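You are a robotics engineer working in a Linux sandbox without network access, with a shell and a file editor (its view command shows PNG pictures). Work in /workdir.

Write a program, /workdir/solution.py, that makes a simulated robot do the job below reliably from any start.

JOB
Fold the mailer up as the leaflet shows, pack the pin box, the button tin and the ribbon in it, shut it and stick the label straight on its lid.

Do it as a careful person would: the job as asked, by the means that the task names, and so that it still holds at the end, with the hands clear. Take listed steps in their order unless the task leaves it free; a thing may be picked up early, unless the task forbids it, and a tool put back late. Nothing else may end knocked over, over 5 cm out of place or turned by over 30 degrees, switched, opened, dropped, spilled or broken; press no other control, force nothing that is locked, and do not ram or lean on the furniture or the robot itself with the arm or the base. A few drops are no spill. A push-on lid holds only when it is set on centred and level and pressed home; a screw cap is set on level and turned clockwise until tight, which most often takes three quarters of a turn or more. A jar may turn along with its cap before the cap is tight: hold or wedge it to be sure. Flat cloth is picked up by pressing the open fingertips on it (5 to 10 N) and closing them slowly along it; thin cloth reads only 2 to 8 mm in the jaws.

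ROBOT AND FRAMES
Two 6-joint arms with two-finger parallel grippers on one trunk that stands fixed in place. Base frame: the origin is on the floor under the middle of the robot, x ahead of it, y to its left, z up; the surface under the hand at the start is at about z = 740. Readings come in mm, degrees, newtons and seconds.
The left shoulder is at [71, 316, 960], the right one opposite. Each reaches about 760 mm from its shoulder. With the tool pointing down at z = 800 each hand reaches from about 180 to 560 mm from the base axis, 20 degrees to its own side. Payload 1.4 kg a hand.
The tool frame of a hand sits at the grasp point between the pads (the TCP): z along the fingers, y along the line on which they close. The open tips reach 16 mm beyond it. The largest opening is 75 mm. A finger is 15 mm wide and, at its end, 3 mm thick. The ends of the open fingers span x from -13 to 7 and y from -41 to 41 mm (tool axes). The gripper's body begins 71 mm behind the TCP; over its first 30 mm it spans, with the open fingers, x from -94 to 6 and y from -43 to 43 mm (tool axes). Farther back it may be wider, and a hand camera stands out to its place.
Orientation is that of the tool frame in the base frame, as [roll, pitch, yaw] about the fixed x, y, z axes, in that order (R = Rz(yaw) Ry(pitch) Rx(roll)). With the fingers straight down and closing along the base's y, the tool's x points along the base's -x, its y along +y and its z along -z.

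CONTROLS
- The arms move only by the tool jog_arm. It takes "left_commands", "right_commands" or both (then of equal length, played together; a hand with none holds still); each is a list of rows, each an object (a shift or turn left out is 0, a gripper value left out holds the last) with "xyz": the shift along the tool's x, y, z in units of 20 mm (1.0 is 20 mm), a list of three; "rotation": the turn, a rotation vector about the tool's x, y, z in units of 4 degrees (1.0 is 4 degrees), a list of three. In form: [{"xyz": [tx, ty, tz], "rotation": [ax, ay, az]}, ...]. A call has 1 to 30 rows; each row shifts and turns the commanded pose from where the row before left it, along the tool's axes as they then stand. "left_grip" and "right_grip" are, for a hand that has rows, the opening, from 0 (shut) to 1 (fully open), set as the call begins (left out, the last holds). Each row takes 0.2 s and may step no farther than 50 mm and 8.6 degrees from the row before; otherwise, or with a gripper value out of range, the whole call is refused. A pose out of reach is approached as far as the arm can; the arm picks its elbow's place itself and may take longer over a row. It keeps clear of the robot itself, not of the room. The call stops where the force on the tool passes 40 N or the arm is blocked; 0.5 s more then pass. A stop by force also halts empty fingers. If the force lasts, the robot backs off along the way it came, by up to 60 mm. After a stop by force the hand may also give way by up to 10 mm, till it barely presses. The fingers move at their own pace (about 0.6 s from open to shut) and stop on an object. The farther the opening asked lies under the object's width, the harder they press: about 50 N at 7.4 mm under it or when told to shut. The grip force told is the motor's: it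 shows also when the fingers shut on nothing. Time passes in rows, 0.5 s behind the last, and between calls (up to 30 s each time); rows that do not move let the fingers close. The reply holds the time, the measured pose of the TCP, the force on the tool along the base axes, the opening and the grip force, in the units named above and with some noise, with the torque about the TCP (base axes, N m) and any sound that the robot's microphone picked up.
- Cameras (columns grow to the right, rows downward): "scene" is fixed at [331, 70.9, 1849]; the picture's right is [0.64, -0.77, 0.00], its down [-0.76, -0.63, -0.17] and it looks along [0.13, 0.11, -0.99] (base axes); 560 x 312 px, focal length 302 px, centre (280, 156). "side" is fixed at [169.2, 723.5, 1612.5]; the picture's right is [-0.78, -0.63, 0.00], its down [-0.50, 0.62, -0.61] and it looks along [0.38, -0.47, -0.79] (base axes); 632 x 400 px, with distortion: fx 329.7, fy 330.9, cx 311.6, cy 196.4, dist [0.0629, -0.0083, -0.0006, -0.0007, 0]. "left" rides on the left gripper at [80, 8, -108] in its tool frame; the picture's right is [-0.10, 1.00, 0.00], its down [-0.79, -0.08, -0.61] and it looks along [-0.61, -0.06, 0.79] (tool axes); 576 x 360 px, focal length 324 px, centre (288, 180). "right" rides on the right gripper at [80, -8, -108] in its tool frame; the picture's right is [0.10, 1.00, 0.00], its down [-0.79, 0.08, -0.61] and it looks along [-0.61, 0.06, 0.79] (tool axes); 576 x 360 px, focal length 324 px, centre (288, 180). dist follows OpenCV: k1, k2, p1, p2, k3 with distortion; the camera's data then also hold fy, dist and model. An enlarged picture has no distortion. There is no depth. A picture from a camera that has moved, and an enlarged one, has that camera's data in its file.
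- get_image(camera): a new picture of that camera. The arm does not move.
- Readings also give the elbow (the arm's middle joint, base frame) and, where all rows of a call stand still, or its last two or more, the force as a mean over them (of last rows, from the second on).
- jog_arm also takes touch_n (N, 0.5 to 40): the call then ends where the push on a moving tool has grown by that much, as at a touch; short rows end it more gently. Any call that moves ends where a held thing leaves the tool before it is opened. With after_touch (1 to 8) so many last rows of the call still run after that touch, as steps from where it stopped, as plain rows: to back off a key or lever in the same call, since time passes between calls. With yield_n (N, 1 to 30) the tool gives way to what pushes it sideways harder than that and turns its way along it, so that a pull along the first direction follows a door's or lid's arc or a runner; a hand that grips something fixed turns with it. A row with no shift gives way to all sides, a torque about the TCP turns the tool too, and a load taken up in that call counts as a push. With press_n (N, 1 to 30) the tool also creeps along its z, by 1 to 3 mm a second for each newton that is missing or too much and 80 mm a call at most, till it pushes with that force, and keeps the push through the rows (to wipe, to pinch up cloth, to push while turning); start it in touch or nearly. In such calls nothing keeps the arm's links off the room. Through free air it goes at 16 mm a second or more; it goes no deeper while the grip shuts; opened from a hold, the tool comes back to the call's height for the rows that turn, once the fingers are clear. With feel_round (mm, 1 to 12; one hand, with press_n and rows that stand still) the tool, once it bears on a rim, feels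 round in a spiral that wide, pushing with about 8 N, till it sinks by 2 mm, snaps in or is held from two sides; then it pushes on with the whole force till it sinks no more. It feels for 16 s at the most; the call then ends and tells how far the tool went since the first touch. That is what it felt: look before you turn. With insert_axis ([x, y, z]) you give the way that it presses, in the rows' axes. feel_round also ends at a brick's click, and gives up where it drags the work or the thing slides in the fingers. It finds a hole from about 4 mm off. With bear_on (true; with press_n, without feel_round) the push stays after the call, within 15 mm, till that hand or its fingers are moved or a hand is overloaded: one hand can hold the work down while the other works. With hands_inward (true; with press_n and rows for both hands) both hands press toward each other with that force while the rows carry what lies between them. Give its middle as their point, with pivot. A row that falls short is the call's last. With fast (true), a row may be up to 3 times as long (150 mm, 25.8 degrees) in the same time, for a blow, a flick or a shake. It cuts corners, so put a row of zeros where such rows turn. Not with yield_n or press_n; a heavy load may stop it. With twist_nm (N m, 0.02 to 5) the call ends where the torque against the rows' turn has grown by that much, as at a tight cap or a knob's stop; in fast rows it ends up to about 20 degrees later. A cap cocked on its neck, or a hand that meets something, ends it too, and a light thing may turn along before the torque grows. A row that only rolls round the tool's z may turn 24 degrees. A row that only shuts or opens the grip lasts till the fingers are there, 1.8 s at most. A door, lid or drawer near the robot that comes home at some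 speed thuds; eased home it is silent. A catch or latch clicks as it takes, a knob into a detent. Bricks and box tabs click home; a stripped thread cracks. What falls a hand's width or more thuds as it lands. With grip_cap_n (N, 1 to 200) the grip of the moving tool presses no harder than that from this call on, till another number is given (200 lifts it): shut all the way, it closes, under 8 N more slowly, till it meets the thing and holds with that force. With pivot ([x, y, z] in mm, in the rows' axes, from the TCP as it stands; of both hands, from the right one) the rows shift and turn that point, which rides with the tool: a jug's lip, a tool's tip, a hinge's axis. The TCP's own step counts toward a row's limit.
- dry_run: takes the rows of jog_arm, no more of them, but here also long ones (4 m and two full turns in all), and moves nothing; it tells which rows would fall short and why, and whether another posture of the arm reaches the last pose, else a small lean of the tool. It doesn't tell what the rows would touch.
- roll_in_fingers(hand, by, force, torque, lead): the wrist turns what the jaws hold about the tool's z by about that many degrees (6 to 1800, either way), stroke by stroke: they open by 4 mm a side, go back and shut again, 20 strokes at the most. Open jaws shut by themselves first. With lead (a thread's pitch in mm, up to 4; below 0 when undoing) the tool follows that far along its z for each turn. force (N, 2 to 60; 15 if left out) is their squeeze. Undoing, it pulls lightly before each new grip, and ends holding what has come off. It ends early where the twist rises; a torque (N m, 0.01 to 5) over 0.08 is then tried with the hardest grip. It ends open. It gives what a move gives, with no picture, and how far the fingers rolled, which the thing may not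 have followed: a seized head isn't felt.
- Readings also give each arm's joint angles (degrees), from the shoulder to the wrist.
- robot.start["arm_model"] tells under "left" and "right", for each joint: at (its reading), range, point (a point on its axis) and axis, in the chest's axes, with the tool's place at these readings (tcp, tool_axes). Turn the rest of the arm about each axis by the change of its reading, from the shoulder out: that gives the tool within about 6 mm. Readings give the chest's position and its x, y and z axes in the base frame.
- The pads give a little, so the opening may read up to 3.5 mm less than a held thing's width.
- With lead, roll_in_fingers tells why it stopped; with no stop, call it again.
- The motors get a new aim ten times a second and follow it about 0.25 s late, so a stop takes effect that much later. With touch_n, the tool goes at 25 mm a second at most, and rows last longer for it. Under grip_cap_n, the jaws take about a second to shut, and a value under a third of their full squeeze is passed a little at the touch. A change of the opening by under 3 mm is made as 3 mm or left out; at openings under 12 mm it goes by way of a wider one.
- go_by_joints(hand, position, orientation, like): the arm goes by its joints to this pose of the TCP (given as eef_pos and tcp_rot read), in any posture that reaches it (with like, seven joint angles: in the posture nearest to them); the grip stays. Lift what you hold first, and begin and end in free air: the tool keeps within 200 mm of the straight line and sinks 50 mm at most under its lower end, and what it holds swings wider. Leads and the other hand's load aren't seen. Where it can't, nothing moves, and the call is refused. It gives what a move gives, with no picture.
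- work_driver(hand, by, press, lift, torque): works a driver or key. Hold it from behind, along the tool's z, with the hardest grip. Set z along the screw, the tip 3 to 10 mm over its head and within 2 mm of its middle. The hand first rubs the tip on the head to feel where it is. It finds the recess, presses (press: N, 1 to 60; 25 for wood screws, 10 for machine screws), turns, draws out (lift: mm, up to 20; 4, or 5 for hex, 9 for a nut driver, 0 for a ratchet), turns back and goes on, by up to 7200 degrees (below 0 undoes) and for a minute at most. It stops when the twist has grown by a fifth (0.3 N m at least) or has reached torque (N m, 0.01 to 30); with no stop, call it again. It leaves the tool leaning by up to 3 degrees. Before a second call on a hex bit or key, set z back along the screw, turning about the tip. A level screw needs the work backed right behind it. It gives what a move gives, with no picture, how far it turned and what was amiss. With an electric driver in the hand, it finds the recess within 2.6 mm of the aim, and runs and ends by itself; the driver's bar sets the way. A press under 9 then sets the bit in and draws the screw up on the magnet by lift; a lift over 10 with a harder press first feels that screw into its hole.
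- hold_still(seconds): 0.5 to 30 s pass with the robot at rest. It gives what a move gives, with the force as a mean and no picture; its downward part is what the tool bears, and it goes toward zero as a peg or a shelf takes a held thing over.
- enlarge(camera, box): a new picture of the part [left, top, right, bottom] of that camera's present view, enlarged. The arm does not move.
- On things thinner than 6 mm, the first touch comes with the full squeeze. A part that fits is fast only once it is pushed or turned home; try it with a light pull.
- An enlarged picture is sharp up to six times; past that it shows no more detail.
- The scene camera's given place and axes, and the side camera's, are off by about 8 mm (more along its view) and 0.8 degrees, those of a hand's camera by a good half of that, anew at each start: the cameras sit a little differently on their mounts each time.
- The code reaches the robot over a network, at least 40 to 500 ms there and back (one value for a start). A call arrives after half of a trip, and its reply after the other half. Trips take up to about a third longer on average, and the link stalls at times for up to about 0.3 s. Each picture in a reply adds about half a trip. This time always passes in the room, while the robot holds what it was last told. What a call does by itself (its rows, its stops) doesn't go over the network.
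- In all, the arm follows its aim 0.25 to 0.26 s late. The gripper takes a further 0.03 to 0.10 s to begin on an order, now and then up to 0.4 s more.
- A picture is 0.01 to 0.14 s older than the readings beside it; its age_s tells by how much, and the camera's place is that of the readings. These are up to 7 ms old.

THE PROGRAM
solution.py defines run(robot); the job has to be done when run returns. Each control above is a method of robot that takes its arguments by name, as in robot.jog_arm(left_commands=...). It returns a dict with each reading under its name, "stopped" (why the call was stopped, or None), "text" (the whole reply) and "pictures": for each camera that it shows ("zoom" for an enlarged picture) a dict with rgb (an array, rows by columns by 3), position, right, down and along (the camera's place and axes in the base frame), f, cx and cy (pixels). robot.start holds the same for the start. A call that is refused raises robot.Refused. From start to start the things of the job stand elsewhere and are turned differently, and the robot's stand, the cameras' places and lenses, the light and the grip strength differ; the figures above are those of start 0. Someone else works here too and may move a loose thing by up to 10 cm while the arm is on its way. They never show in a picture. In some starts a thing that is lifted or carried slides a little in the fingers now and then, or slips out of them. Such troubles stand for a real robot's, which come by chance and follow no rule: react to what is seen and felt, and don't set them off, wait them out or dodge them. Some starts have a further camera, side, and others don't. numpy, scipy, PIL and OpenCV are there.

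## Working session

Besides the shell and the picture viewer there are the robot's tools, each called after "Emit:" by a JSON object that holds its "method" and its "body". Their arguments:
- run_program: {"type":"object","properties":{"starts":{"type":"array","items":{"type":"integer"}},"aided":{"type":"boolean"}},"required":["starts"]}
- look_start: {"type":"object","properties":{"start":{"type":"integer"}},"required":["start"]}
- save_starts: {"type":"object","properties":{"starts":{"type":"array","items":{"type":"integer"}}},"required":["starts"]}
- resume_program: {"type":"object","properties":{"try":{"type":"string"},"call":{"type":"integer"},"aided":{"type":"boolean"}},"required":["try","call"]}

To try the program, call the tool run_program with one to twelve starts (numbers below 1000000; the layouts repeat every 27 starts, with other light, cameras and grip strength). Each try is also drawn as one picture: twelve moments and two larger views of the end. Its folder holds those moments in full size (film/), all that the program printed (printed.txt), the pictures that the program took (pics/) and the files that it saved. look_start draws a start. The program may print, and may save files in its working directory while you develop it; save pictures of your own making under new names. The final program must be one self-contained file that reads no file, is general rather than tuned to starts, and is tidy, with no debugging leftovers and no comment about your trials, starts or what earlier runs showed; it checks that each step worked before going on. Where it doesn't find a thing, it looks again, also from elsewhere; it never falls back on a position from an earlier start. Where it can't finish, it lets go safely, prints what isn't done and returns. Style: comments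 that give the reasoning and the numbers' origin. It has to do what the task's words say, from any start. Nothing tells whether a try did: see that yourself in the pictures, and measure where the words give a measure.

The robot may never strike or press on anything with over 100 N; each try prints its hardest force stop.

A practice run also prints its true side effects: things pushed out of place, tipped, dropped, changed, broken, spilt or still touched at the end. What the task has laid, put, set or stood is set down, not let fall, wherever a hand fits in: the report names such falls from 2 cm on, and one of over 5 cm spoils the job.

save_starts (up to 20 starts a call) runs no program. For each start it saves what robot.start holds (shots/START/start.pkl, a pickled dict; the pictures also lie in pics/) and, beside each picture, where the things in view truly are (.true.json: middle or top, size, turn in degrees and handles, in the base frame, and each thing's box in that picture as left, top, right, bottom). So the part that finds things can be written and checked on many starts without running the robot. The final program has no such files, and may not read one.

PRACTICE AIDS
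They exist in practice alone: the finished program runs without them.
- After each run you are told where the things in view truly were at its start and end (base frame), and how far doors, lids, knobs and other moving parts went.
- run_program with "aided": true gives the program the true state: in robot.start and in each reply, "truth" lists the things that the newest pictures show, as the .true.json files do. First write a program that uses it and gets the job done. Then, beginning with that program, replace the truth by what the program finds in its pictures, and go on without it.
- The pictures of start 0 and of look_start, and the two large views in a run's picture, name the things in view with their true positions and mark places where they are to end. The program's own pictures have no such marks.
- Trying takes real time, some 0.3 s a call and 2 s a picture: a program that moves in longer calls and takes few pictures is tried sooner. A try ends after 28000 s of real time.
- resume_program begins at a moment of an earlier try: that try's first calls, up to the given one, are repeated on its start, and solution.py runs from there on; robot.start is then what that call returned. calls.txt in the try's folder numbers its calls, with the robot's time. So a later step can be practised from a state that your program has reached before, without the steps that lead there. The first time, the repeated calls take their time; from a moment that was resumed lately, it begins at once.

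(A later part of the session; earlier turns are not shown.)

```bash
cd /workdir && for d in runs/093_* runs/094_*; do awk -v r=${d#runs/} '/^== /{on=($0~/roll the/); s=$4} on&&/^ *\*.*pitch/{p=$0} on&&/ *\[[0-9]+\] (15|18|20) tip/{match($0,/\] (15|18|20) tip.*\]:/); a=substr($0,RSTART+2,RLENGTH-3); match($0,/\| M.*/); m=substr($0,RSTART); S=toupper(substr(s,1,1)); match($0,S "T=[0-9]+"); t=substr($0,RSTART,RLENGTH); match($0,S "I=[0-9]+"); i=substr($0,RSTART,RLENGTH); print r,s,a,t,i,m} on&&/stopped in/{match($0,/at [0-9]+ N/); if (RSTART) print r,"   STOP",substr($0,RSTART,RLENGTH)}' $d/log.txt; done | sed 's/_start/ /; s/\.\([] ]\)/\1/g; s/  */ /g' | grep -v "094 309\|094 348"
```

```text
093 305 right 15 tip [92.9 22.6 16.6] w 19.1 f [ 2.2 0.3 -12.7] RT=75 RI=105 | M -1.0 1.0 0.7 
093 305 right 18 tip [90.8 26.6 17.1] w 18.9 f [ 2.3 -0.7 -16 ] RT=82 RI=99 | M -3.0 1.8 0.9 heard: click
093 305 left 15 tip [91 21.4 13 ] w 17.8 f [ 3.7 -0.1 -11 ] LT=80 LI=100 | M 1.4 1.0 -0.7 heard: click
093 308 right 15 tip [87.7 24.2 15.6] w 14.5 f [ 2 -0.7 -11.8] RT=82 RI=97 | M -1.8 1.8 0.6 heard: click
093 308 left 15 tip [88.8 21.7 11.6] w 14.8 f [ 3.3 -2.1 -9.3] LT=80 LI=99 | M 0.8 1.5 -1.2 heard: click
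093 311 right 15 tip [90.1 24.5 14.5] w 17.8 f [ 2.8 -0.8 -10.5] RT=81 RI=99 | M -1.5 3.5 0.9 heard: click
093 311 left 15 tip [87.1 24.1 14.5] w 17.6 f [ 3.1 0.1 -11.2] LT=81 LI=99 | M 5.6 -0.0 -0.5 heard: click
093 313 left 15 tip [88.2 22 15.6] w 17.4 f [ 5.4 -0.5 -10.5] LT=60 LI=120 | M 3.5 7.5 -1.7 
093 313 left 18 tip [87.8 19.6 12.4] w 17.4 f [ 4.9 -2.5 -11.3] LT=61 LI=119 | M 3.9 8.2 -1.5 tilt 1 
093 313 left 20 tip [87.9 19 10.4] w 18.8 f [ 4.7 -2.6 -12.3] LT=62 LI=118 | M 3.9 8.8 -1.4 tilt 1 
093 313 left 15 tip [88 20.7 15 ] w 17.6 f [ 5.5 -0.5 -10.5] LT=60 LI=119 | M 4.0 6.5 -0.9 
093 313 left 18 tip [87.8 19.8 12 ] w 18.8 f [ 5 -1.6 -11.9] LT=63 LI=117 | M 4.5 7.5 -1.0 tilt 1 
093 313 left 20 tip [87.3 18.3 10.1] w 18.8 f [ 5.3 -1.9 -13 ] LT=64 LI=116 | M 4.8 8.1 -0.9 
093 313 left 15 tip [86.1 24.6 16.4] w 18.2 f [ 5.5 -1.9 -9.7] LT=60 LI=120 | M 6.1 11.2 -1.4 tilt 1 
093 313 left 18 tip [85.4 22.7 13.6] w 18.5 f [ 5.5 -2.2 -12 ] LT=60 LI=120 | M 6.2 11.6 -1.2 
093 313 left 20 tip [85.2 20.1 10 ] w 18.5 f [ 5.4 -3.7 -11.9] LT=60 LI=120 | M 6.4 12.0 -1.0 
093 313 left 15 tip [88.3 19.4 15.1] w 17.1 f [ 5.6 0.2 -11.5] LT=61 LI=119 | M 3.8 6.0 -1.1 
093 313 left 18 tip [87.7 23.9 13.9] w 14.6 f [ 3.1 2.5 -21.1] LT=82 LI=97 | M 3.7 7.4 -1.3 heard: click
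093 313 right 15 tip [81.3 28.6 14.8] w 16.8 f [ 4 -1.1 -11.6] RT=73 RI=108 | M -7.2 4.1 0.4 
093 313 right 18 tip [80 26 13] w 15.1 f [ 3.5 -0.5 -15.4] RT=82 RI=98 | M -7.3 4.9 0.8 heard: click
093 314 right 15 tip [87 24.9 15 ] w 15.4 f [ 2.7 -1.2 -11 ] RT=82 RI=97 | M -1.6 2.5 0.9 heard: click
093 314 left 15 tip [91 23 14.5] w 15.7 f [ 2 0.7 -13.8] LT=82 LI=99 | M 1.8 0.9 -1.0 heard: click
093 318 right 15 tip [85.7 26.6 14.7] w 15.4 f [ 2.1 -0.3 -13.1] RT=86 RI=95 | M -4.5 4.3 0.6 heard: click
093 318 left 15 tip [86.6 26.3 14 ] w 17.0 f [ 4.9 -3.1 -6.9] LT=74 LI=106 | M 4.3 3.8 -1.8 
093 318 left 18 tip [88 25.4 13.5] w 15.4 f [ 2.6 0.1 -16.3] LT=82 LI=99 | M 4.5 4.5 -1.6 heard: click
093 319 right 15 tip [90.2 25.8 15.4] w 17.0 f [ 2.6 -0.9 -11.2] RT=80 RI=101 | M -1.4 2.3 1.4 heard: click
093 319 left 15 tip [93 27.1 14.4] w 14.1 f [ 1.1 -1.6 -13 ] LT=81 LI=99 | M -1.3 1.9 -1.2 heard: click
093 320 right 15 tip [92.7 17.1 11.1] w 18.5 f [ 3.1 0.8 -9.5] RT=75 RI=106 | M 0.4 0.4 0.5 
093 320 right 18 tip [88 17.8 9.4] w 14.2 f [ 0.7 1.7 -17 ] RT=85 RI=95 | M 0.2 0.5 0.7 heard: click
093 320 left 15 tip [87 27.2 14.7] w 15.4 f [ 2 -1.4 -13.5] LT=88 LI=92 | M 3.6 6.7 -2.0 heard: click
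093 323 right 15 tip [90 27.7 16.4] w 14.3 f [ 1.1 -0.9 -14.5] RT=83 RI=97 | M -0.6 2.6 1.2 heard: click
093 323 left 15 tip [89.3 24 13.8] w 13.7 f [ 2.6 2 -18.6] LT=82 LI=98 | M 2.9 2.8 -1.1 heard: click
094 319 right 15 tip [89.1 25.2 16 ] w 14.1 f [ 1.1 0.2 -14.9] RT=82 RI=98 | M -1.8 2.6 0.7 heard: click
094 319 left 15 tip [89.7 23.3 12.9] w 17.0 f [ 3.7 -1.5 -8.6] LT=82 LI=99 | M 2.0 3.4 -1.2 heard: click
094 344 left 15 tip [91 25.6 13.8] w 18.1 f [ 3.8 -4.3 -5.2] LT=78 LI=103 | M 1.5 3.6 -0.4 
094 344 left 18 tip [86.9 21.4 11.6] w 14.3 f [ 0.7 2 -20.6] LT=85 LI=94 | M 1.4 3.6 -0.4 heard: click
094 344 right 15 tip [88.6 22 14.7] w 16.0 f [ 1.7 0.5 -14 ] RT=80 RI=101 | M -3.0 0.7 0.9 heard: click
094 405 right 15 tip [88 25.8 14.8] w 15.2 f [ 1.7 -0.6 -13.2] RT=88 RI=92 | M -1.2 2.1 1.0 heard: click
094 405 left 15 tip [89.7 22.2 13.2] w 17.5 f [ 3.8 -0.8 -9.5] LT=81 LI=99 | M 1.5 1.2 -1.0 heard: click
094 406 right 15 tip [90.9 23.9 14.7] w 14.3 f [ 1 -0.1 -14.8] RT=82 RI=99 | M 0.9 -0.2 1.0 heard: click
094 406 STOP at 40 N
094 406 left 15 tip [91.5 22.5 12.8] w 17.9 f [ 3.3 -0.1 -10.9] LT=80 LI=101 | M 0.0 1.8 -0.7 heard: click
094 408 right 15 tip [88.2 27.1 15.9] w 14.6 f [ 1 -0.3 -14.7] RT=87 RI=92 | M -1.2 2.4 1.1 heard: click
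094 408 left 15 tip [91.8 23.9 15.1] w 14.8 f [ 2.4 -0.2 -13.4] LT=82 LI=99 | M 2.4 1.1 -0.7 heard: click
094 410 right 15 tip [90.9 21.4 12.8] w 18.9 f [ 2.7 0.2 -11.8] RT=74 RI=106 | M -1.5 2.6 1.3 
094 410 right 18 tip [90.6 23.1 12.6] w 19.2 f [ 2.7 -0.3 -15.4] RT=81 RI=99 | M -1.6 3.3 1.4 heard: click
094 410 left 15 tip [89.1 27 17.6] w 13.6 f [ 1.7 1 -17.6] LT=83 LI=97 | M 4.1 5.2 -1.1 heard: click
094 412 right 15 tip [86.7 24.3 13.8] w 17.6 f [ 3.8 -1.1 -8.4] RT=71 RI=109 | M -3.1 1.7 1.0 
094 412 right 18 tip [86.7 25.8 13.5] w 17.6 f [ 3.9 -2.4 -11.6] RT=83 RI=98 | M -4.0 3.3 1.2 heard: click
094 412 left 15 tip [90 27.8 15.3] w 17.9 f [ 3.1 -1.7 -8 ] LT=76 LI=105 | M 1.4 9.7 -2.0 
094 412 left 18 tip [89.9 23.6 11.9] w 18.2 f [ 3.7 -2.1 -9.5] LT=70 LI=110 | M 1.4 10.4 -2.3 
094 412 left 20 tip [87.1 24 12 ] w 17.6 f [ 4 -1.9 -11.8] LT=69 LI=111 | M 4.1 11.7 -2.0 
094 412 left 15 tip [76.1 34.9 17.7] w 16.0 f [ 5 -2.3 -7.3] LT=60 LI=120 | M 15.2 22.7 -2.0 tilt 1 
094 412 left 18 tip [80 28.4 16.8] w 17.0 f [ 4.7 -0.7 -10.8] LT=60 LI=120 | M 10.1 18.3 -1.0 tilt 1 
094 412 left 20 tip [81.5 26.9 16.3] w 17.0 f [ 4.8 -1.2 -11.8] LT=60 LI=120 | M 9.2 17.2 -0.7 tilt 2 
094 412 left 15 tip [88.9 22.5 14.9] w 15.4 f [ 2.3 0.3 -12 ] LT=79 LI=100 | M 0.8 -0.2 -0.6 heard: click
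094 423 right 15 tip [89.9 23.3 15.3] w 17.9 f [ 2.8 0.1 -11.1] RT=77 RI=104 | M -4.0 -0.6 0.4 
094 423 right 18 tip [87 23.9 13.8] w 14.0 f [ 0.1 1.3 -19.4] RT=84 RI=95 | M -4.0 -0.5 0.2 heard: click
094 423 left 15 tip [89.7 28.3 17.4] w 15.2 f [ 2 -1.6 -12 ] LT=82 LI=97 | M 1.0 3.9 -1.8 heard: click
094 424 right 15 tip [91.9 24.1 14.2] w 18.4 f [ 3.2 -1.1 -9.2] RT=74 RI=106 | M -1.6 0.8 0.8 
094 424 right 18 tip [86.2 19.6 12.5] w 14.5 f [ 0.2 2.7 -21 ] RT=80 RI=100 | M -1.7 0.8 0.8 heard: click
094 424 left 15 tip [100 24.1 12 ] w 19.1 f [ 2.4 -2.6 -5.1] LT=85 LI=96 | M -7.5 7.4 -1.5 heard: click
094 430 right 15 tip [90.1 23.5 15.5] w 17.7 f [ 2.3 -0.2 -13 ] RT=83 RI=97 | M -3.0 3.4 0.5 heard: click
094 430 STOP at 40 N
094 430 STOP at 40 N
094 430 left 15 tip [90.2 26.3 14.8] w 15.0 f [ 2.6 0.1 -13.9] LT=80 LI=100 | M 1.3 3.2 -1.3 heard: click
3:Leaflet: 1 flat, 2 front+back walls up, 3 ears in, 4 outer walls up, 5 inner walls rolled (tabs click), 6 wings+flap, 7 shut, 8 label (long side along 98 mm depth, middle of lid).
4-Mailer frame: u = yaw dir (robot's right), v = back. card 3 mm, table z=740.
5- pivots: front v=-49, back v=49, lid v=110, tuck v=205 (end 259, half w 77.3), wings u=82.2 (to 133.8), ears u=90 (to 134.6, v 52.5..108), outer u=93.3, top u=154.2, inner u=161.2 (end 220.3, tab 223.3, v+-8.5), slots u 84.5..89.2 v+-11
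6-Layouts: `python3 stats.py` (27 layouts; mailer x 258..478,y -122..233,yaw -160..-44; label z 815, 55x80, feeder 120x118x75, label centre 43 mm in front of feeder centre; items z 748..764 on board 100x230x8; pin 56x36, tin d45, ribbon d48; as far as (751,222))
7-Scene cam error ~20 mm at table. jog_arm gives no pictures; commanded pose persists between calls. mont.py out cols scale files.. makes montages.
8-Finger (tool axes, tip z=+16): end x -6..6, +x edge straight; -x edge slopes: 24mm behind tip x=-26, 44:-48, 54:-68, 62:-98; thickness 3 tip, 6.5 at 24, 13 at 44, 22 at 60; carriers from 72 behind tip. camera ~22mm cube at x=84,z=-124, stalk at z=-122.
9-Arm ~2 N/mm stiff, ~2mm friction deadband. src/base.py = maths + Chain (FK/IK). build: cat src/*.py parts > solution.py
10-FK error model (pnp.py, emodel.py on runs/006_*): joint offsets (J5 up to 3 deg) + cam mount (up to 10 mm along view) + flex deg/Nm ~[0,.05,.05,.8,.6,0] -> tip ~1mm. Calibrate on flat blank outline w/ hand cams.
11-Dev layout: src/{base,arm,see,cal,dev}.py + exp.py; `sh b.sh` concatenates to solution.py. dev.py: Counting, save/load (state pkl for resume), snap (zoom + prints true crease angles), say.
12-Arm poses are of the fingertip midpoint in the calibrated frame; M = mailer frame (origin on table).
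13-runs/008_start2/cal.pkl = state after calibration, resume try 008_start2 call 61. Arm really only ~0.5 N/mm. Scoop at 45deg with 3N: only pushes blank.
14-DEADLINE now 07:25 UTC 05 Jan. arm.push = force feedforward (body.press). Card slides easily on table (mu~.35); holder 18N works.
15-Edge lift WORKS: finger inner face at 15deg from vertical, tip on table, push 4N toward hinge, then raise (friction).
16:Wrist roll: right hand tool x (camera side) can point +u, -v and diagonals between/around, NOT -u or +v; left mirrored. `python3 dry.py` runs solution.py on a kinematic stand-in (reach check).
17-One-handed lift WORKS: hand vertical, one tip presses (8N) just behind crease, other at the panel edge, grip cap 4N, tilt about crease. Crease springs back ~16deg, no creep. `python3 v.py last side,right cols scale n..` -> m1.png of snap pics.
18-Robot body keep-out: box x<=160, z<=860 (margin 8) with src/shape.py; arm-arm Shape.from_arm>=12 is safe. A row that falls short ("out of reach" in text) resets commanded pose -> must resync. lib.py = exec solution.py for offline tests.
19-ALWAYS run dry.py first and read TIGHT warnings before sim. A short row ends the call; a force stop resets BOTH arms' commanded pose. Holder must press on the FLOOR panel (else floor lifts). Hinge friction deadband ~1.4deg.
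20-CREASE LAW (RO): max->released 51->24, 82->40, 103->59 (10 s hold), 127->67. Friction contact creeps ~1mm/s (edge lifts must be fast). finger mu>~0.8: closed finger at 55deg self-locks; open gripper's lower finger at 62deg tilt slides under a 9mm gap. Resume 026_start2 call 109 (a.pkl): R finger under RO, L holding floor.
21-LAW: set = 0.63*(max-10) after ~6 s hold (75-80% of that at once); M ~0.1 Nm per 100 mm at 90deg. => overfold to 153 for 90.
22-PLAN: P1=squeeze lift (1st gives 7-9deg, repeat), back wall P1 at back ear's edge (u~103,v=107). P2=fingertip sweep with holder.
23- walls: phase 1 (to ~95) holder on floor u=-60, phase 2 (to 153) holder on side panel u=-145. ears: closed finger from side, tilt 55, to 153.
24- side: lower finger under, up+over, regrasp, -u finger pushes inner wall to 45deg below horizontal, close jaws (tilt 35 toward robot); that hand then stays as holder.
25- pack with tilt 30-35 (camera low side), closing along u. flap first then wings (other hand pinches lid). shut: holder on wall top, one finger on flap. label last.
26- work pose chosen by search between feeder/board/leaflet/table edge (layouts 12,26,25,20,24 tight).
27-STIFF=(80,80,80,10,10,10) exact; GIVE .06/.42 deg/Nm. Camera-low tilt must stay <=38 (45 slid, camera probably on table). dev: CORR maps true frame -> calibrated frame (3 mm).
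28-Arm only 0.16-0.3 N/mm at tips => always feed forward friction. card/table mu~0.4, finger/card > that. Rigid panel spreads load to corners: pressing floor gives yaw hold .84Nm@20N; to ROTATE blank press on outer wall (u=124).
--
--
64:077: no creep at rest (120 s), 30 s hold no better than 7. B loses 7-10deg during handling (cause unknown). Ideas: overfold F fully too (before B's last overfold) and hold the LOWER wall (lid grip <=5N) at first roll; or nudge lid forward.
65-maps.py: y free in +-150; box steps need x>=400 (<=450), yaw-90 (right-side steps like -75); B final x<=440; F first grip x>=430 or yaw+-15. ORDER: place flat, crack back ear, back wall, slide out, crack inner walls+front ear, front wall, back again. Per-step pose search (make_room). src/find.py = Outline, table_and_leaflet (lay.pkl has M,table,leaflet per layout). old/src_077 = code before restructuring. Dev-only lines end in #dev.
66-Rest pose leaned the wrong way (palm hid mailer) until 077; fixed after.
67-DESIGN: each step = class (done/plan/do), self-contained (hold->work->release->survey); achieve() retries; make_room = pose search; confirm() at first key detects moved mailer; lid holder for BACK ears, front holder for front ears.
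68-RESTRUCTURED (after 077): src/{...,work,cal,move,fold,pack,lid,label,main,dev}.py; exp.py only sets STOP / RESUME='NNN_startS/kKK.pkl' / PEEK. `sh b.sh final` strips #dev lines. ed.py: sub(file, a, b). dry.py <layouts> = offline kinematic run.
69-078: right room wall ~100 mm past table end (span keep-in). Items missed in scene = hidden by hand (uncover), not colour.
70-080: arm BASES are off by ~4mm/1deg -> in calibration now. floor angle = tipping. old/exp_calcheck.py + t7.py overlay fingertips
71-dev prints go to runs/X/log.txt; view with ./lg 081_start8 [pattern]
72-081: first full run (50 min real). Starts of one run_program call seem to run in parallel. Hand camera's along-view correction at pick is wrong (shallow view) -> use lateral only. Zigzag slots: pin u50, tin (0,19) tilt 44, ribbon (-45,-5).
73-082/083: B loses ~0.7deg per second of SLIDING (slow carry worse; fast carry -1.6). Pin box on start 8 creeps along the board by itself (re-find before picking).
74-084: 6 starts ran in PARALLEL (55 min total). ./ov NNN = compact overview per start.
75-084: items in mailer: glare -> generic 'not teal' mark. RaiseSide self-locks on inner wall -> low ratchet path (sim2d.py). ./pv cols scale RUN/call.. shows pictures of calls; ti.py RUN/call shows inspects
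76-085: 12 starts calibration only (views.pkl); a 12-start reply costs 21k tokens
--
82:090 (12 hard starts): done 306 307 317 315. 298 (125N stop! 'parcel board' pushed; label no room), 322 label no room, 299+316 shut fails (RT=93 in both), 304 arm stopped, 321 no room r back ear, 323 no room roll left, 302 front wall force stops
83-090 diagnoses: (a) room wall only ~45 past table's right edge (feeder centre >=228 from edge); no left wall. blocked travel must retrace. (b) front wall poise force stops = lower fingertip planned at z~0 scraping table. (c) ribbon's fingers push tin to u=-61 -> under wing -> lid stuck at 79; tidy pick near wall misses. (d) 125N spike when holder tip presses side-wall top 18N (cause unknown) and hold lost. (e) same failing stroke repeated -> taboo. (f) board pushed 70mm in 298 over several steps. (g) Shut: stroke u=20 right arm failed to land
84-after 090 (old/src_090): right wall only, retrace, taboo(failed), graded press, drag tidy, label GRIPS w/ slant, 2-hand shut move; dry1.py has last_v/show/spy/qs; bd.py NNN = board shift
85-091 (12 hard): 8 done; 308 'ribbon was moved' loop, 309/323 item hidden behind mailer, 313 arm stopped in calibration
86:091 todo: generic edge mark at expected place (shadow/glare); quick vs thorough find; latched creases never loose (316 survey misfit 8.8mm at v0890, dark card); 313 call 44 'arm would meet robot's body' in calibration travel; 316 'would meet other arm' in overlook; 40N stops in latch (316,322,323); dry layout 20 SEED=2 no room; 322 forearm blocked in parks travel (call 869)
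87-DONE after 091: 'any change' look, quick find_items, putting() keeps pick feasible
88-DONE: both bases in from_trunk, travel re-route, calibration skips views
89-DONE: new edges (hue bleed), fine restarts in search, lid<=93, locked creases
90-093 (12 aided): 8 done; 309 raise right force stops, 319 far ribbon 'moved' loop, 344 no hand has room to move, 348 arm stopped
```

```bash
cd /workdir && cat src/dev.py; ls runs/094_start309 | head -30 | tr '\n' ' '; sed -n 640,662p runs/094_start309/calls.txt | cut -c1-160; cat src/box.py
```

```text
import pickle, os, sys
DIGITS = 0; WANT = ['F', 'B']
np.set_printoptions(suppress=True, precision=1, linewidth=200)
class Counting:
    def __init__(self, robot): self.r, self.n, self.start, self.Refused = robot, 0, robot.start, robot.Refused
    def __getattr__(self, k):
        f = getattr(self.r, k)
        def g(**kw):
            self.n += 1
            self.last = f(**kw)
            for t in self.last.get('truth', []): TRUTH[t['name']] = t
            if k in ('jog_arm', 'hold_still', 'go_by_joints'):
                for l in self.last['text'].splitlines():
                    if not (l.startswith(('time', 'chest', 'stops so')) or 'joints allow' in l or any(l.split(':')[0].endswith(e) for e in ('eef_pos', 'tcp_rot', 'force', 'moment', 'width', 'angles', 'elbow'))): print(f'   ({self.n})', l[:250])
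            return self.last
        return g
def save(body, tag, **kw):
    r = body.robot; body.wait(); body.robot = None
    pickle.dump(dict(body=body.__dict__ and {k: v for k, v in body.__dict__.items() if k not in ('left', 'right', 'arms')}, left=body.left.__dict__ | {'chain': body.left.chain.__dict__}, right=body.right.__dict__ | {'chain': body.right.chain.__dict__}, n=r.n, start=r.start, **kw), open(f'{tag}.pkl', 'wb'))
    body.robot = r
    print('SAVED', tag, 'call', r.n)
def load(robot, path):
    d = pickle.load(open(path, 'rb'))
    r = Counting(robot); r.n = d['n']; r.start = d['start']
    body = Body(r); body.__dict__.update(d['body']); body.robot = r
    for a in body.arms:
        ch = a.chain; ch.__dict__.update(d[a.name]['chain']); a.__dict__.update(d[a.name]); a.chain = ch
    return body, d
SHORT = {'floor': 'tip', 'front wall': 'F', 'back wall': 'B', 'lid': 'LID', 'tuck flap': 'T', 'right front ear': 'rfe', 'left front ear': 'lfe', 'right back ear': 'rbe', 'left back ear': 'lbe', 'right outer wall': 'RO', 'left outer wall': 'LO', 'right wall top': 'RT', 'left wall top': 'LT', 'right inner wall': 'RI', 'left inner wall': 'LI', 'right lid wing': 'rw', 'left lid wing': 'lw'}
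def true_M(seen):
    a = seen['mailer']; ang = {k: seen['mailer ' + k]['now'] for k in PANELS if 'mailer ' + k in seen}
    def known(k): return k == 'floor' or (k in ang and known(PANELS[k].parent))
    ks = [k for k in ang if known(PANELS[k].parent)]; m = Mailer(np.eye(4), ang)
    def res(x):
        M = on_table(*x); out = [x - vec(*a['centre'][:2], a['yaw'])]
        for k in ks:
            F = M @ m.frames[PANELS[k].parent]; e = apply(inv(F), seen['mailer ' + k]['pivot']) - PANELS[k].hinge
            out.append([e @ PANELS[k].out] + ([e @ PANELS[k].axis] if 'ear' not in k and 'wing' not in k else []))
        return np.concatenate(out)
    return on_table(*least_squares(res, vec(*a['centre'][:2], a['yaw']), loss='soft_l1').x)
def whence(e):
    import traceback
    return '@' + '>'.join(f.name for f in traceback.extract_tb(e.__traceback__)[2:]) + ' ' + ([f.line for f in traceback.extract_tb(e.__traceback__)][-2:][0] or '')[:70]
def why(s, **kw):
    for k, v in kw.items(): s.why[k] = min(v, s.why.get(k, 99))
def note(what, *strokes):
    for s in strokes: print('  *', what, s.arm.name, s.side, str(getattr(s, 'info', {k: np.round(v).astype(int).tolist() for k, v in s.how.items()})).replace('\n', '').replace('.', '').replace('  ', '').replace("'", ''), ' '.join(f'{k}:{v:.0f}' for k, v in s.why.items() if v < 10))
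import time; T0 = time.time(); TRUTH = {}; CORR = np.eye(4); PEEK = True; STOP = None; RESUME = None; SURVEY = None
def announce(step): print(f'== {step.what} #{step.made} call {step.bench.body.robot.n} real {time.time() - T0:.0f} cpu {time.process_time():.0f}')
def angles_text(seen): return ' '.join(f"{v}={seen['mailer ' + k]['now']:.0f}" for k, v in SHORT.items() if 'mailer ' + k in seen and abs(seen['mailer ' + k]['now']) >= 1.5)
def peek(bench, tag, stroke=None, finger=0, at=(0, 30, 50), size=150):
    body, M = bench.body, bench.mailer.M; r = body.robot; s = ''
    if stroke: tag += f' tip {bench.fingertip(stroke, finger)} w {stroke.arm.width} f {M[:3, :3].T @ stroke.arm.felt * vec(stroke.side, 1, 1)}'
    if PEEK:
        cam = 'side' if 'side' in r.start['pictures'] else 'scene'
        pic = Picture(r.start['pictures'][cam]); p = apply(M, at)
        c = pic.pixels(p); s = size * pic.f / np.linalg.norm(p - pic.T[:3, 3]); k = pic.size[0] / pic.size[1]
        rep = r.enlarge(camera=cam, box=[int(v) for v in np.clip([c[0] - s * k, c[1] - s, c[0] + s * k, c[1] + s], 0, np.tile(pic.size, 2))])
        seen = {t['name']: t for t in rep.get('truth', [])}; s = angles_text(seen)
        if 'mailer' in seen:
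            m = seen['mailer']; e = inv(M) @ CORR @ true_M(seen); s += f" | M {e[0, 3]:.1f} {e[1, 3]:.1f} {heading(e[:, 0]):.1f}" + (f" tilt {m['tilt']}" if m['tilt'] else '')
    print(f'  [{r.n}] {tag}: {s}', body.heard[-40:])
def lpeek(bench, stroke, tag): peek(bench, tag, stroke, size=80)
def true_things(th, C=np.eye(4)):
    at = lambda n, z=0: C @ shifted(on_table(*th[n]['centre'][:2], th[n]['yaw']), z * Z)
    out = {n: Thing(at(n, 8), ITEMS[n], 3) for n in ITEMS}
    a, b = (vec(*th[n]['centre']) for n in ('button tin', 'ribbon'))
    out['board'] = Thing(C @ on_table(*(a + b)[:2] / 2, heading(b - a) + 90), (100, 230, 8), 4)
    out['feeder'] = Thing(at('label') @ pose(47 * Y), SIZES['feeder']); out['label'] = Thing(at('label', 75), SIZES['label'])
    return out
def things_of(i, C=np.eye(4)):
    import json, glob
    return true_things({t['name']: t for t in json.load(open(glob.glob(f'/workdir/shots/{i}/pics/*scene.true.json')[0]))['things']}, C)
def true_mailer(guess):
    return Mailer(CORR @ true_M(TRUTH), {**guess.angles, 'floor': TRUTH['mailer']['tilt'] or 0, **{k: TRUTH['mailer ' + k]['now'] for k in SHORT if 'mailer ' + k in TRUTH}})
def compare(m, t):
    e = inv(t.M) @ m.M
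    return f"err {e[0, 3]:.1f} {e[1, 3]:.1f} {heading(e[:, 0]):.1f} | " + ' '.join(f'{v}={m.angles[k]:.0f}' + (f'({t.angles[k]:.0f})' if abs(m.angles[k] - t.angles[k]) > 2.5 else '') for k, v in SHORT.items() if max(abs(m.angles[k]), abs(t.angles[k])) > 3)
def slim(p): return {k: v for k, v in p.__dict__.items() if k not in ('edges', 'evidence', 'logs')}
def surveyed(bench, guesses, loose, pics, share):
    t = true_mailer(bench.mailer) if 'mailer' in TRUTH else bench.mailer; n = bench.body.robot.n
    pickle.dump(dict(guess=(guesses[0].M, guesses[0].angles), others=[g.angles for g in guesses[1:]], true=(t.M, t.angles), found=(bench.mailer.M, bench.mailer.angles), loose=loose, pics=[slim(p) for p in pics]), open(f'v{n:04d}.pkl', 'wb'))
    text = compare(bench.mailer, t)
    print(f'  <{n}> {share:.2f} at {bench.mailer.M[:2, 3].round()} {heading(bench.mailer.M[:, 0]):.0f}', text if len(pics) > 2 else text.split('|')[0])
    for k in [k for k in TRUTH if k.startswith('mailer ')]: del TRUTH[k]
def inspected(bench, name, camera, outline, x, score):
    T, t, e = outline.placed(x), TRUTH.get('parts board' if name == 'board' else name), ''
    if t: e = f"err {(T[:3, 3] - apply(CORR, t['centre']))[:2]} {wrap(heading(T[:, 0]) - t['yaw'] - heading(CORR[:, 0]), 180) * (not outline.round):.1f}"
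    pickle.dump(dict(name=name, F=outline.F, x=x, pic=slim(outline.pic), true=t and apply(CORR, t['centre'])), open(f'i{bench.body.robot.n:04d}.pkl', 'wb'))
    print(f'  ({bench.body.robot.n}) {name} {camera} {score:.2f} at {T[:3, 3].round()} by {x}', e)
def calibrated(bench, pic, m):
    global CORR
    if 'mailer' in TRUTH: CORR = bench.mailer.M @ inv(true_M(TRUTH))
    print('scene', round(RIM.agreement(bench.mailer, [bench.body.overhead], [pic], 2) / len(pic.edges[0]), 2), (inv(pic.T) @ bench.body.overhead)[:3, 3], 'corr', apply(CORR, bench.mailer.M[:3, 3]) - bench.mailer.M[:3, 3], round(heading(CORR[:, 0]), 2))
def checkpoint(bench, steps):
    k = len(leaflet(bench)[:STOP]) - len(steps); f = lambda d: {n: (t.T, t.size, t.berth) for n, t in d.items()}
    save(bench.body, f'k{k:02d}', k=k, M=bench.mailer.M, angles=bench.mailer.angles, things=f(bench.things), packed=f(bench.packed), table=bench.table, span=(bench.wall,), corr=CORR)
def begin_dev(bench, robot):
    global CORR, get_ready
    if not RESUME: return bench, 0
    body, d = load(robot.r, '/workdir/runs/' + RESUME); bench = Bench(body); bench.ground = TABLE
    bench.mailer, bench.table, CORR = Mailer(d['M'], d['angles']), d['table'], d['corr']
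    bench.things, bench.packed = ({n: Thing(*v) for n, v in d[k].items()} for k in ('things', 'packed'))
    bench.wall = d['span'][0]
    if SURVEY:
        bench.mailer = Mailer(*pickle.load(open(f"/workdir/runs/{RESUME.split('/')[0]}/v{SURVEY:04d}.pkl", 'rb'))['found'])
        body.robot.n = SURVEY; body.wait(); body.anchor(*body.arms)
        for a in body.arms: a.resync()
    get_ready = lambda bench: None
    return bench, d['k']
def to_log():
    import builtins
    global print
    def print(*a):
        with open('log.txt', 'a') as f: builtins.print(*a, file=f)
        if str(a[0]).startswith(('Done', 'Stopped')): builtins.print(str(a[0]).split('\n')[0])
calls.txt film film.png i0067.pkl i0068.pkl i0069.pkl i0074.pkl i0075.pkl i0076.pkl i0078.pkl i0079.pkl i0080.pkl i0082.pkl i0083.pkl i0084.pkl i0089.pkl i0090.pkl i0092.pkl i0093.pkl i0095.pkl i0096.pkl i0098.pkl i0099.pkl i0100.pkl i0140.pkl i0141.pkl i0142.pkl i0143.pkl i0227.pkl i0228.pkl 640 1170.4 s jog_arm
641 1172.0 s jog_arm
642 1173.0 s jog_arm
643 1174.6 s jog_arm
644 1175.3 s go_by_joints
645 1176.1 s go_by_joints
646 1177.8 s jog_arm
647 1179.7 s jog_arm
648 1180.4 s go_by_joints
649 1181.2 s go_by_joints
650 1182.4 s jog_arm
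651 1185.3 s jog_arm
652 1187.1 s jog_arm
653 1188.9 s jog_arm
654 1191.0 s jog_arm
655 1192.3 s jog_arm
656 1194.5 s jog_arm
657 1195.2 s go_by_joints
658 1196.0 s go_by_joints
659 1197.6 s jog_arm
660 1199.8 s jog_arm
661 1199.8 s enlarge
662 1201.5 s jog_arm


# ---------------------------------------------------------------------------------------------- the mailer

def rectangle(u0, u1, v0, v1):
    return [(u0, v0), (u1, v0), (u1, v1), (u0, v1)]


class Panel:
    """A stiff piece of the blank. It hangs on its parent by a crease that lies `at` mm along `out`."""

    def __init__(self, parent, out, at, shape):
        self.parent, self.out, self.at = parent, out, at
        self.hinge, self.axis = at * out + CARD / 2 * Z, np.cross(out, Z)
        self.shape = np.c_[shape, np.full(len(shape), CARD / 2)]
        self.length = np.ptp(self.shape @ self.axis)
        rim = [np.linspace(a, b, int(np.linalg.norm(b - a) / 5) + 1, endpoint=False) for a, b in zip(self.shape, np.roll(self.shape, -1, 0))]
        lo, hi = self.shape.min(0), self.shape.max(0)
        grid = [(u, v, CARD / 2) for u in np.arange(lo[0] + 6, hi[0], 8) for v in np.arange(lo[1] + 6, hi[1], 8)
                if cv2.pointPolygonTest(np.float32(shape), (u, v), True) > 3]
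        self.points = np.vstack(rim + [np.reshape(grid, (-1, 3))])


def cut_panels():
    panels = {'floor': Panel(None, -Y, -49, rectangle(-93.3, 93.3, -49, 49)),
              'front wall': Panel('floor', -Y, 49, mirrored(FRONT[1:] + [(90.5, -49)])),
              'back wall': Panel('floor', Y, 49, rectangle(-90.5, 90.5, 49, 110.3)),
              'lid': Panel('back wall', Y, 110, rectangle(-82.6, 82.6, 110, 205)),
              'tuck flap': Panel('lid', Y, 205, mirrored(FLAP))}
    for name, s in (('right', 1), ('left', -1)):
        for part, parent, at, shape in (('front ear', 'front wall', 90, np.array(EAR) * [1, -1]), ('back ear', 'back wall', 90, EAR),
                                        ('lid wing', 'lid', 82.2, WING), ('outer wall', 'floor', 93.3, rectangle(93.3, 154.2, -50, 50)),
                                        ('wall top', name + ' outer wall', 154.2, rectangle(154.2, 161.2, -46.2, 46.2)),
                                        ('inner wall', name + ' wall top', 161.2, [(161.2, -46), (220.2, -43.2), (220.2, 43.2), (161.2, 46)])):
            panels[f'{name} {part}'] = Panel(parent, s * X, at, np.array(shape) * [s, 1])
    return panels


PANELS = cut_panels()
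HANDIEST = on_table(425, 0, -90)        # nearer, a leaning hand meets the trunk; farther, the wrists run out of reach


def on_side(name, side):
    return name if side > 0 else ' '.join({'right': 'left', 'left': 'right'}.get(word, word) for word in name.split())


class Mailer:
    """Where the mailer stands (M) and how far each crease is folded, in degrees.

    The floor's angle is that by which the lid's weight has tipped it up about its back edge."""

    def __init__(self, M, angles=None):
        self.M, self.angles = M, dict(dict.fromkeys(PANELS, 0.0), **(angles or {}))
        self.frames = {}
        for name, panel in PANELS.items():
            self.frames[name] = self.frames.get(panel.parent, M) @ about(panel.hinge, panel.axis, self.angles[name])

    def folded(self, angles, side=1):
        return Mailer(self.M, {**self.angles, **{on_side(name, side): deg for name, deg in angles.items()}}) if angles else self

    def carried(self, D):
        return self if np.array_equal(D, np.eye(4)) else Mailer(self.M @ D, self.angles)

    def points(self, names):
        return np.vstack([np.empty((0, 3))] + [apply(self.frames[n], PANELS[n].points) for n in names])
```

```bash
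cd /workdir && grep -n "\] 15 tip" runs/094_start405/log.txt runs/094_start348/log.txt | cut -c1-70; grep -n "^ *(6[3-6][0-9])" runs/094_start309/log.txt | grep -v "head pan" | cut -c1-200; ./pv 2 1.3 094_start309/661 094_start309/816 094_start348/1330 094_start348/1421
```

```text
runs/094_start405/log.txt:170:  [704] 15 tip [88.  25.8 14.8] w 15.2 f
runs/094_start405/log.txt:179:  [742] 15 tip [89.7 22.2 13.2] w 17.5 f
runs/094_start348/log.txt:295:  [956] 15 tip [92.4 19.6 13.6] w 18.6 f
runs/094_start348/log.txt:359:  [1120] 15 tip [99.8 19.6 13.4] w 20.0 
runs/094_start348/log.txt:428:  [1330] 15 tip [76.  28.5 16.3] w 16.8 
runs/094_start348/log.txt:449:  [1421] 15 tip [73.7 30.3 16.6] w 16.8 
runs/094_start348/log.txt:473:  [1527] 15 tip [78.8 38.7 22.2] w 15.9 
612:   (643) stopped in row 2 (right hand): the held thing left the tool; the commanded pose is now the measured one
617:   (647) stopped in row 4 (right hand): the held thing left the tool; the commanded pose is now the measured one
627:   (656) stopped in row 6 (right hand): the held thing left the tool; the commanded pose is now the measured one
634:   (662) stopped in row 4 (right hand): the held thing left the tool; the commanded pose is now the measured one
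```

View /workdir/m1.png

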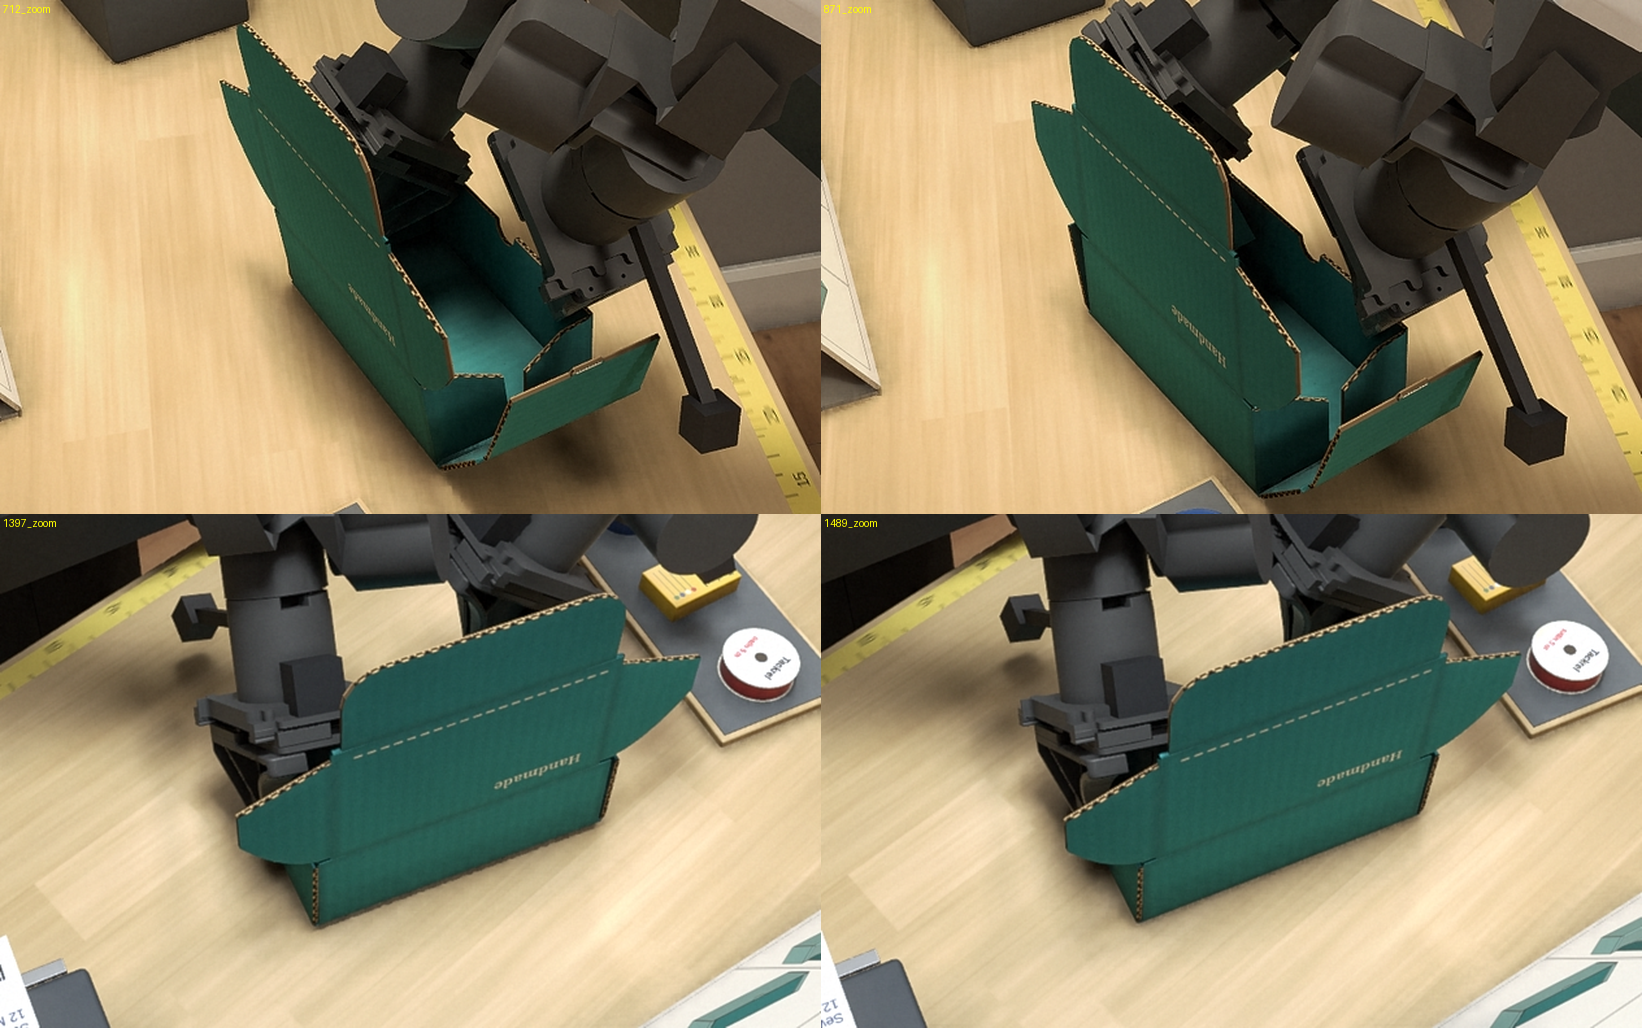

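```bash
cd /workdir; for d in runs/09[0134]_*; do awk -v r=${d#runs/} '/^== /{s=$2" "$3" "$4" "$5" "$6} /stopped in.*force on/{match($0,/at [0-9]+ N/); print r, s, $1,"row",$5,$6, substr($0,RSTART,RLENGTH)}' $d/log.txt; done | sed 's/_start/ /' ; for c in "309 744 771" "309 875 893" "348 1400 1421" "348 1437 1453"; do set -- $c; sed -n $2,$3p runs/094_start$1/calls.txt | awk '{printf "%s:%s(%.1f) ", $1, substr($4,1,1), $2-p; p=$2} END{print ""}'; done
```

```text
090 298 shut the lid #0 call (1185) row 6 (right at 125 N
090 302 fold up the front wall (346) row 5 (right at 40 N
090 302 fold up the front wall (364) row 6 (right at 40 N
090 302 fold up the front wall (382) row 7 (right at 42 N
090 302 fold up the front wall (400) row 5 (right at 40 N
090 302 fold up the front wall (418) row 6 (right at 40 N
090 302 fold up the front wall (436) row 5 (right at 40 N
090 302 fold up the front wall (454) row 4 (right at 40 N
090 302 fold up the front wall (472) row 5 (right at 40 N
090 306 roll the left inner wall (719) row 10 (left at 40 N
090 316 roll the right inner wall (609) row 5 (right at 40 N
090 316 roll the right inner wall (619) row 5 (right at 40 N
090 316 roll the right inner wall (686) row 3 (right at 47 N
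090 321 fold up the front wall (392) row 2 (right at 53 N
090 323 fold up the front wall (420) row 7 (left at 53 N
090 323 fold up the front wall (448) row 6 (left at 54 N
090 323 roll the left inner wall (992) row 2 (left at 51 N
091 316 roll the right inner wall (667) row 4 (right at 40 N
091 316 roll the left inner wall (735) row 5 (left at 40 N
091 321 roll the right inner wall (1038) row 5 (right at 40 N
091 322 roll the left inner wall (817) row 4 (left at 40 N
091 323 roll the left inner wall (921) row 7 (right at 40 N
091 323 roll the left inner wall (961) row 7 (left at 40 N
093 309 fold up the back wall (223) row 11 (right at 40 N
093 309 raise the right side #2 (689) row 3 (right at 40 N
093 309 raise the right side #3 (723) row 9 (right at 40 N
093 348 raise the right side #0 (925) row 5 (right at 40 N
094 309 roll the right inner wall (759) row 4 (right at 64 N
094 309 roll the right inner wall (837) row 2 (right at 50 N
094 309 roll the right inner wall (882) row 3 (right at 84 N
094 309 roll the right inner wall (901) row 3 (right at 60 N
094 344 raise the right side #0 (1005) row 14 (right at 40 N
094 348 raise the right side #0 (873) row 13 (right at 54 N
094 348 roll the right inner wall (1319) row 6 (right at 40 N
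094 348 roll the right inner wall (1413) row 5 (right at 97 N
094 348 roll the right inner wall (1444) row 3 (right at 54 N
094 348 roll the right inner wall (1550) row 3 (right at 44 N
094 406 lift the left inner wall (355) row 4 (left at 42 N
094 406 roll the left inner wall (871) row 10 (left at 40 N
094 408 raise the right side #0 (678) row 16 (right at 40 N
094 430 roll the left inner wall (722) row 10 (left at 40 N
094 430 roll the left inner wall (725) row 4 (left at 40 N
744:j(1336.9) 745:j(1.6) 746:j(1.4) 747:j(1.7) 748:g(0.8) 749:g(0.8) 750:j(1.7) 751:j(2.2) 752:e(0.1) 753:j(1.6) 754:g(0.8) 755:g(0.7) 756:j(1.4) 757:j(1.2) 758:j(3.2) 759:j(1.3) 760:g(0.7) 761:g(0.8) 762:j(1.6) 763:j(1.8) 764:j(1.5) 765:j(1.4) 766:j(1.8) 767:g(1.3) 768:g(0.8) 769:j(1.8) 770:j(2.1) 771:e(0.1) 
875:j(1552.0) 876:j(1.6) 877:j(1.0) 878:j(0.9) 879:j(1.9) 880:j(3.0) 881:j(1.8) 882:j(1.0) 883:g(0.8) 884:g(0.8) 885:j(1.7) 886:j(1.6) 887:j(1.4) 888:j(1.7) 889:g(0.8) 890:g(0.8) 891:j(1.9) 892:j(2.2) 893:e(0.1) 
1400:j(2692.8) 1401:j(1.2) 1402:j(1.0) 1403:j(5.3) 1404:j(5.3) 1405:j(3.4) 1406:j(1.8) 1407:j(1.6) 1408:j(1.1) 1409:j(1.5) 1410:j(2.2) 1411:j(3.0) 1412:j(1.8) 1413:j(1.6) 1414:g(0.8) 1415:g(0.9) 1416:j(1.5) 1417:j(1.6) 1418:j(1.4) 1419:j(2.2) 1420:j(2.2) 1421:e(0.2) 
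1437:e(2758.0) 1438:j(1.8) 1439:g(0.9) 1440:g(0.8) 1441:j(1.4) 1442:j(1.2) 1443:j(3.3) 1444:j(1.2) 1445:g(0.8) 1446:g(0.8) 1447:j(1.9) 1448:j(1.8) 1449:j(1.6) 1450:j(1.5) 1451:j(2.2) 1452:j(2.3) 1453:e(0.1) 
```

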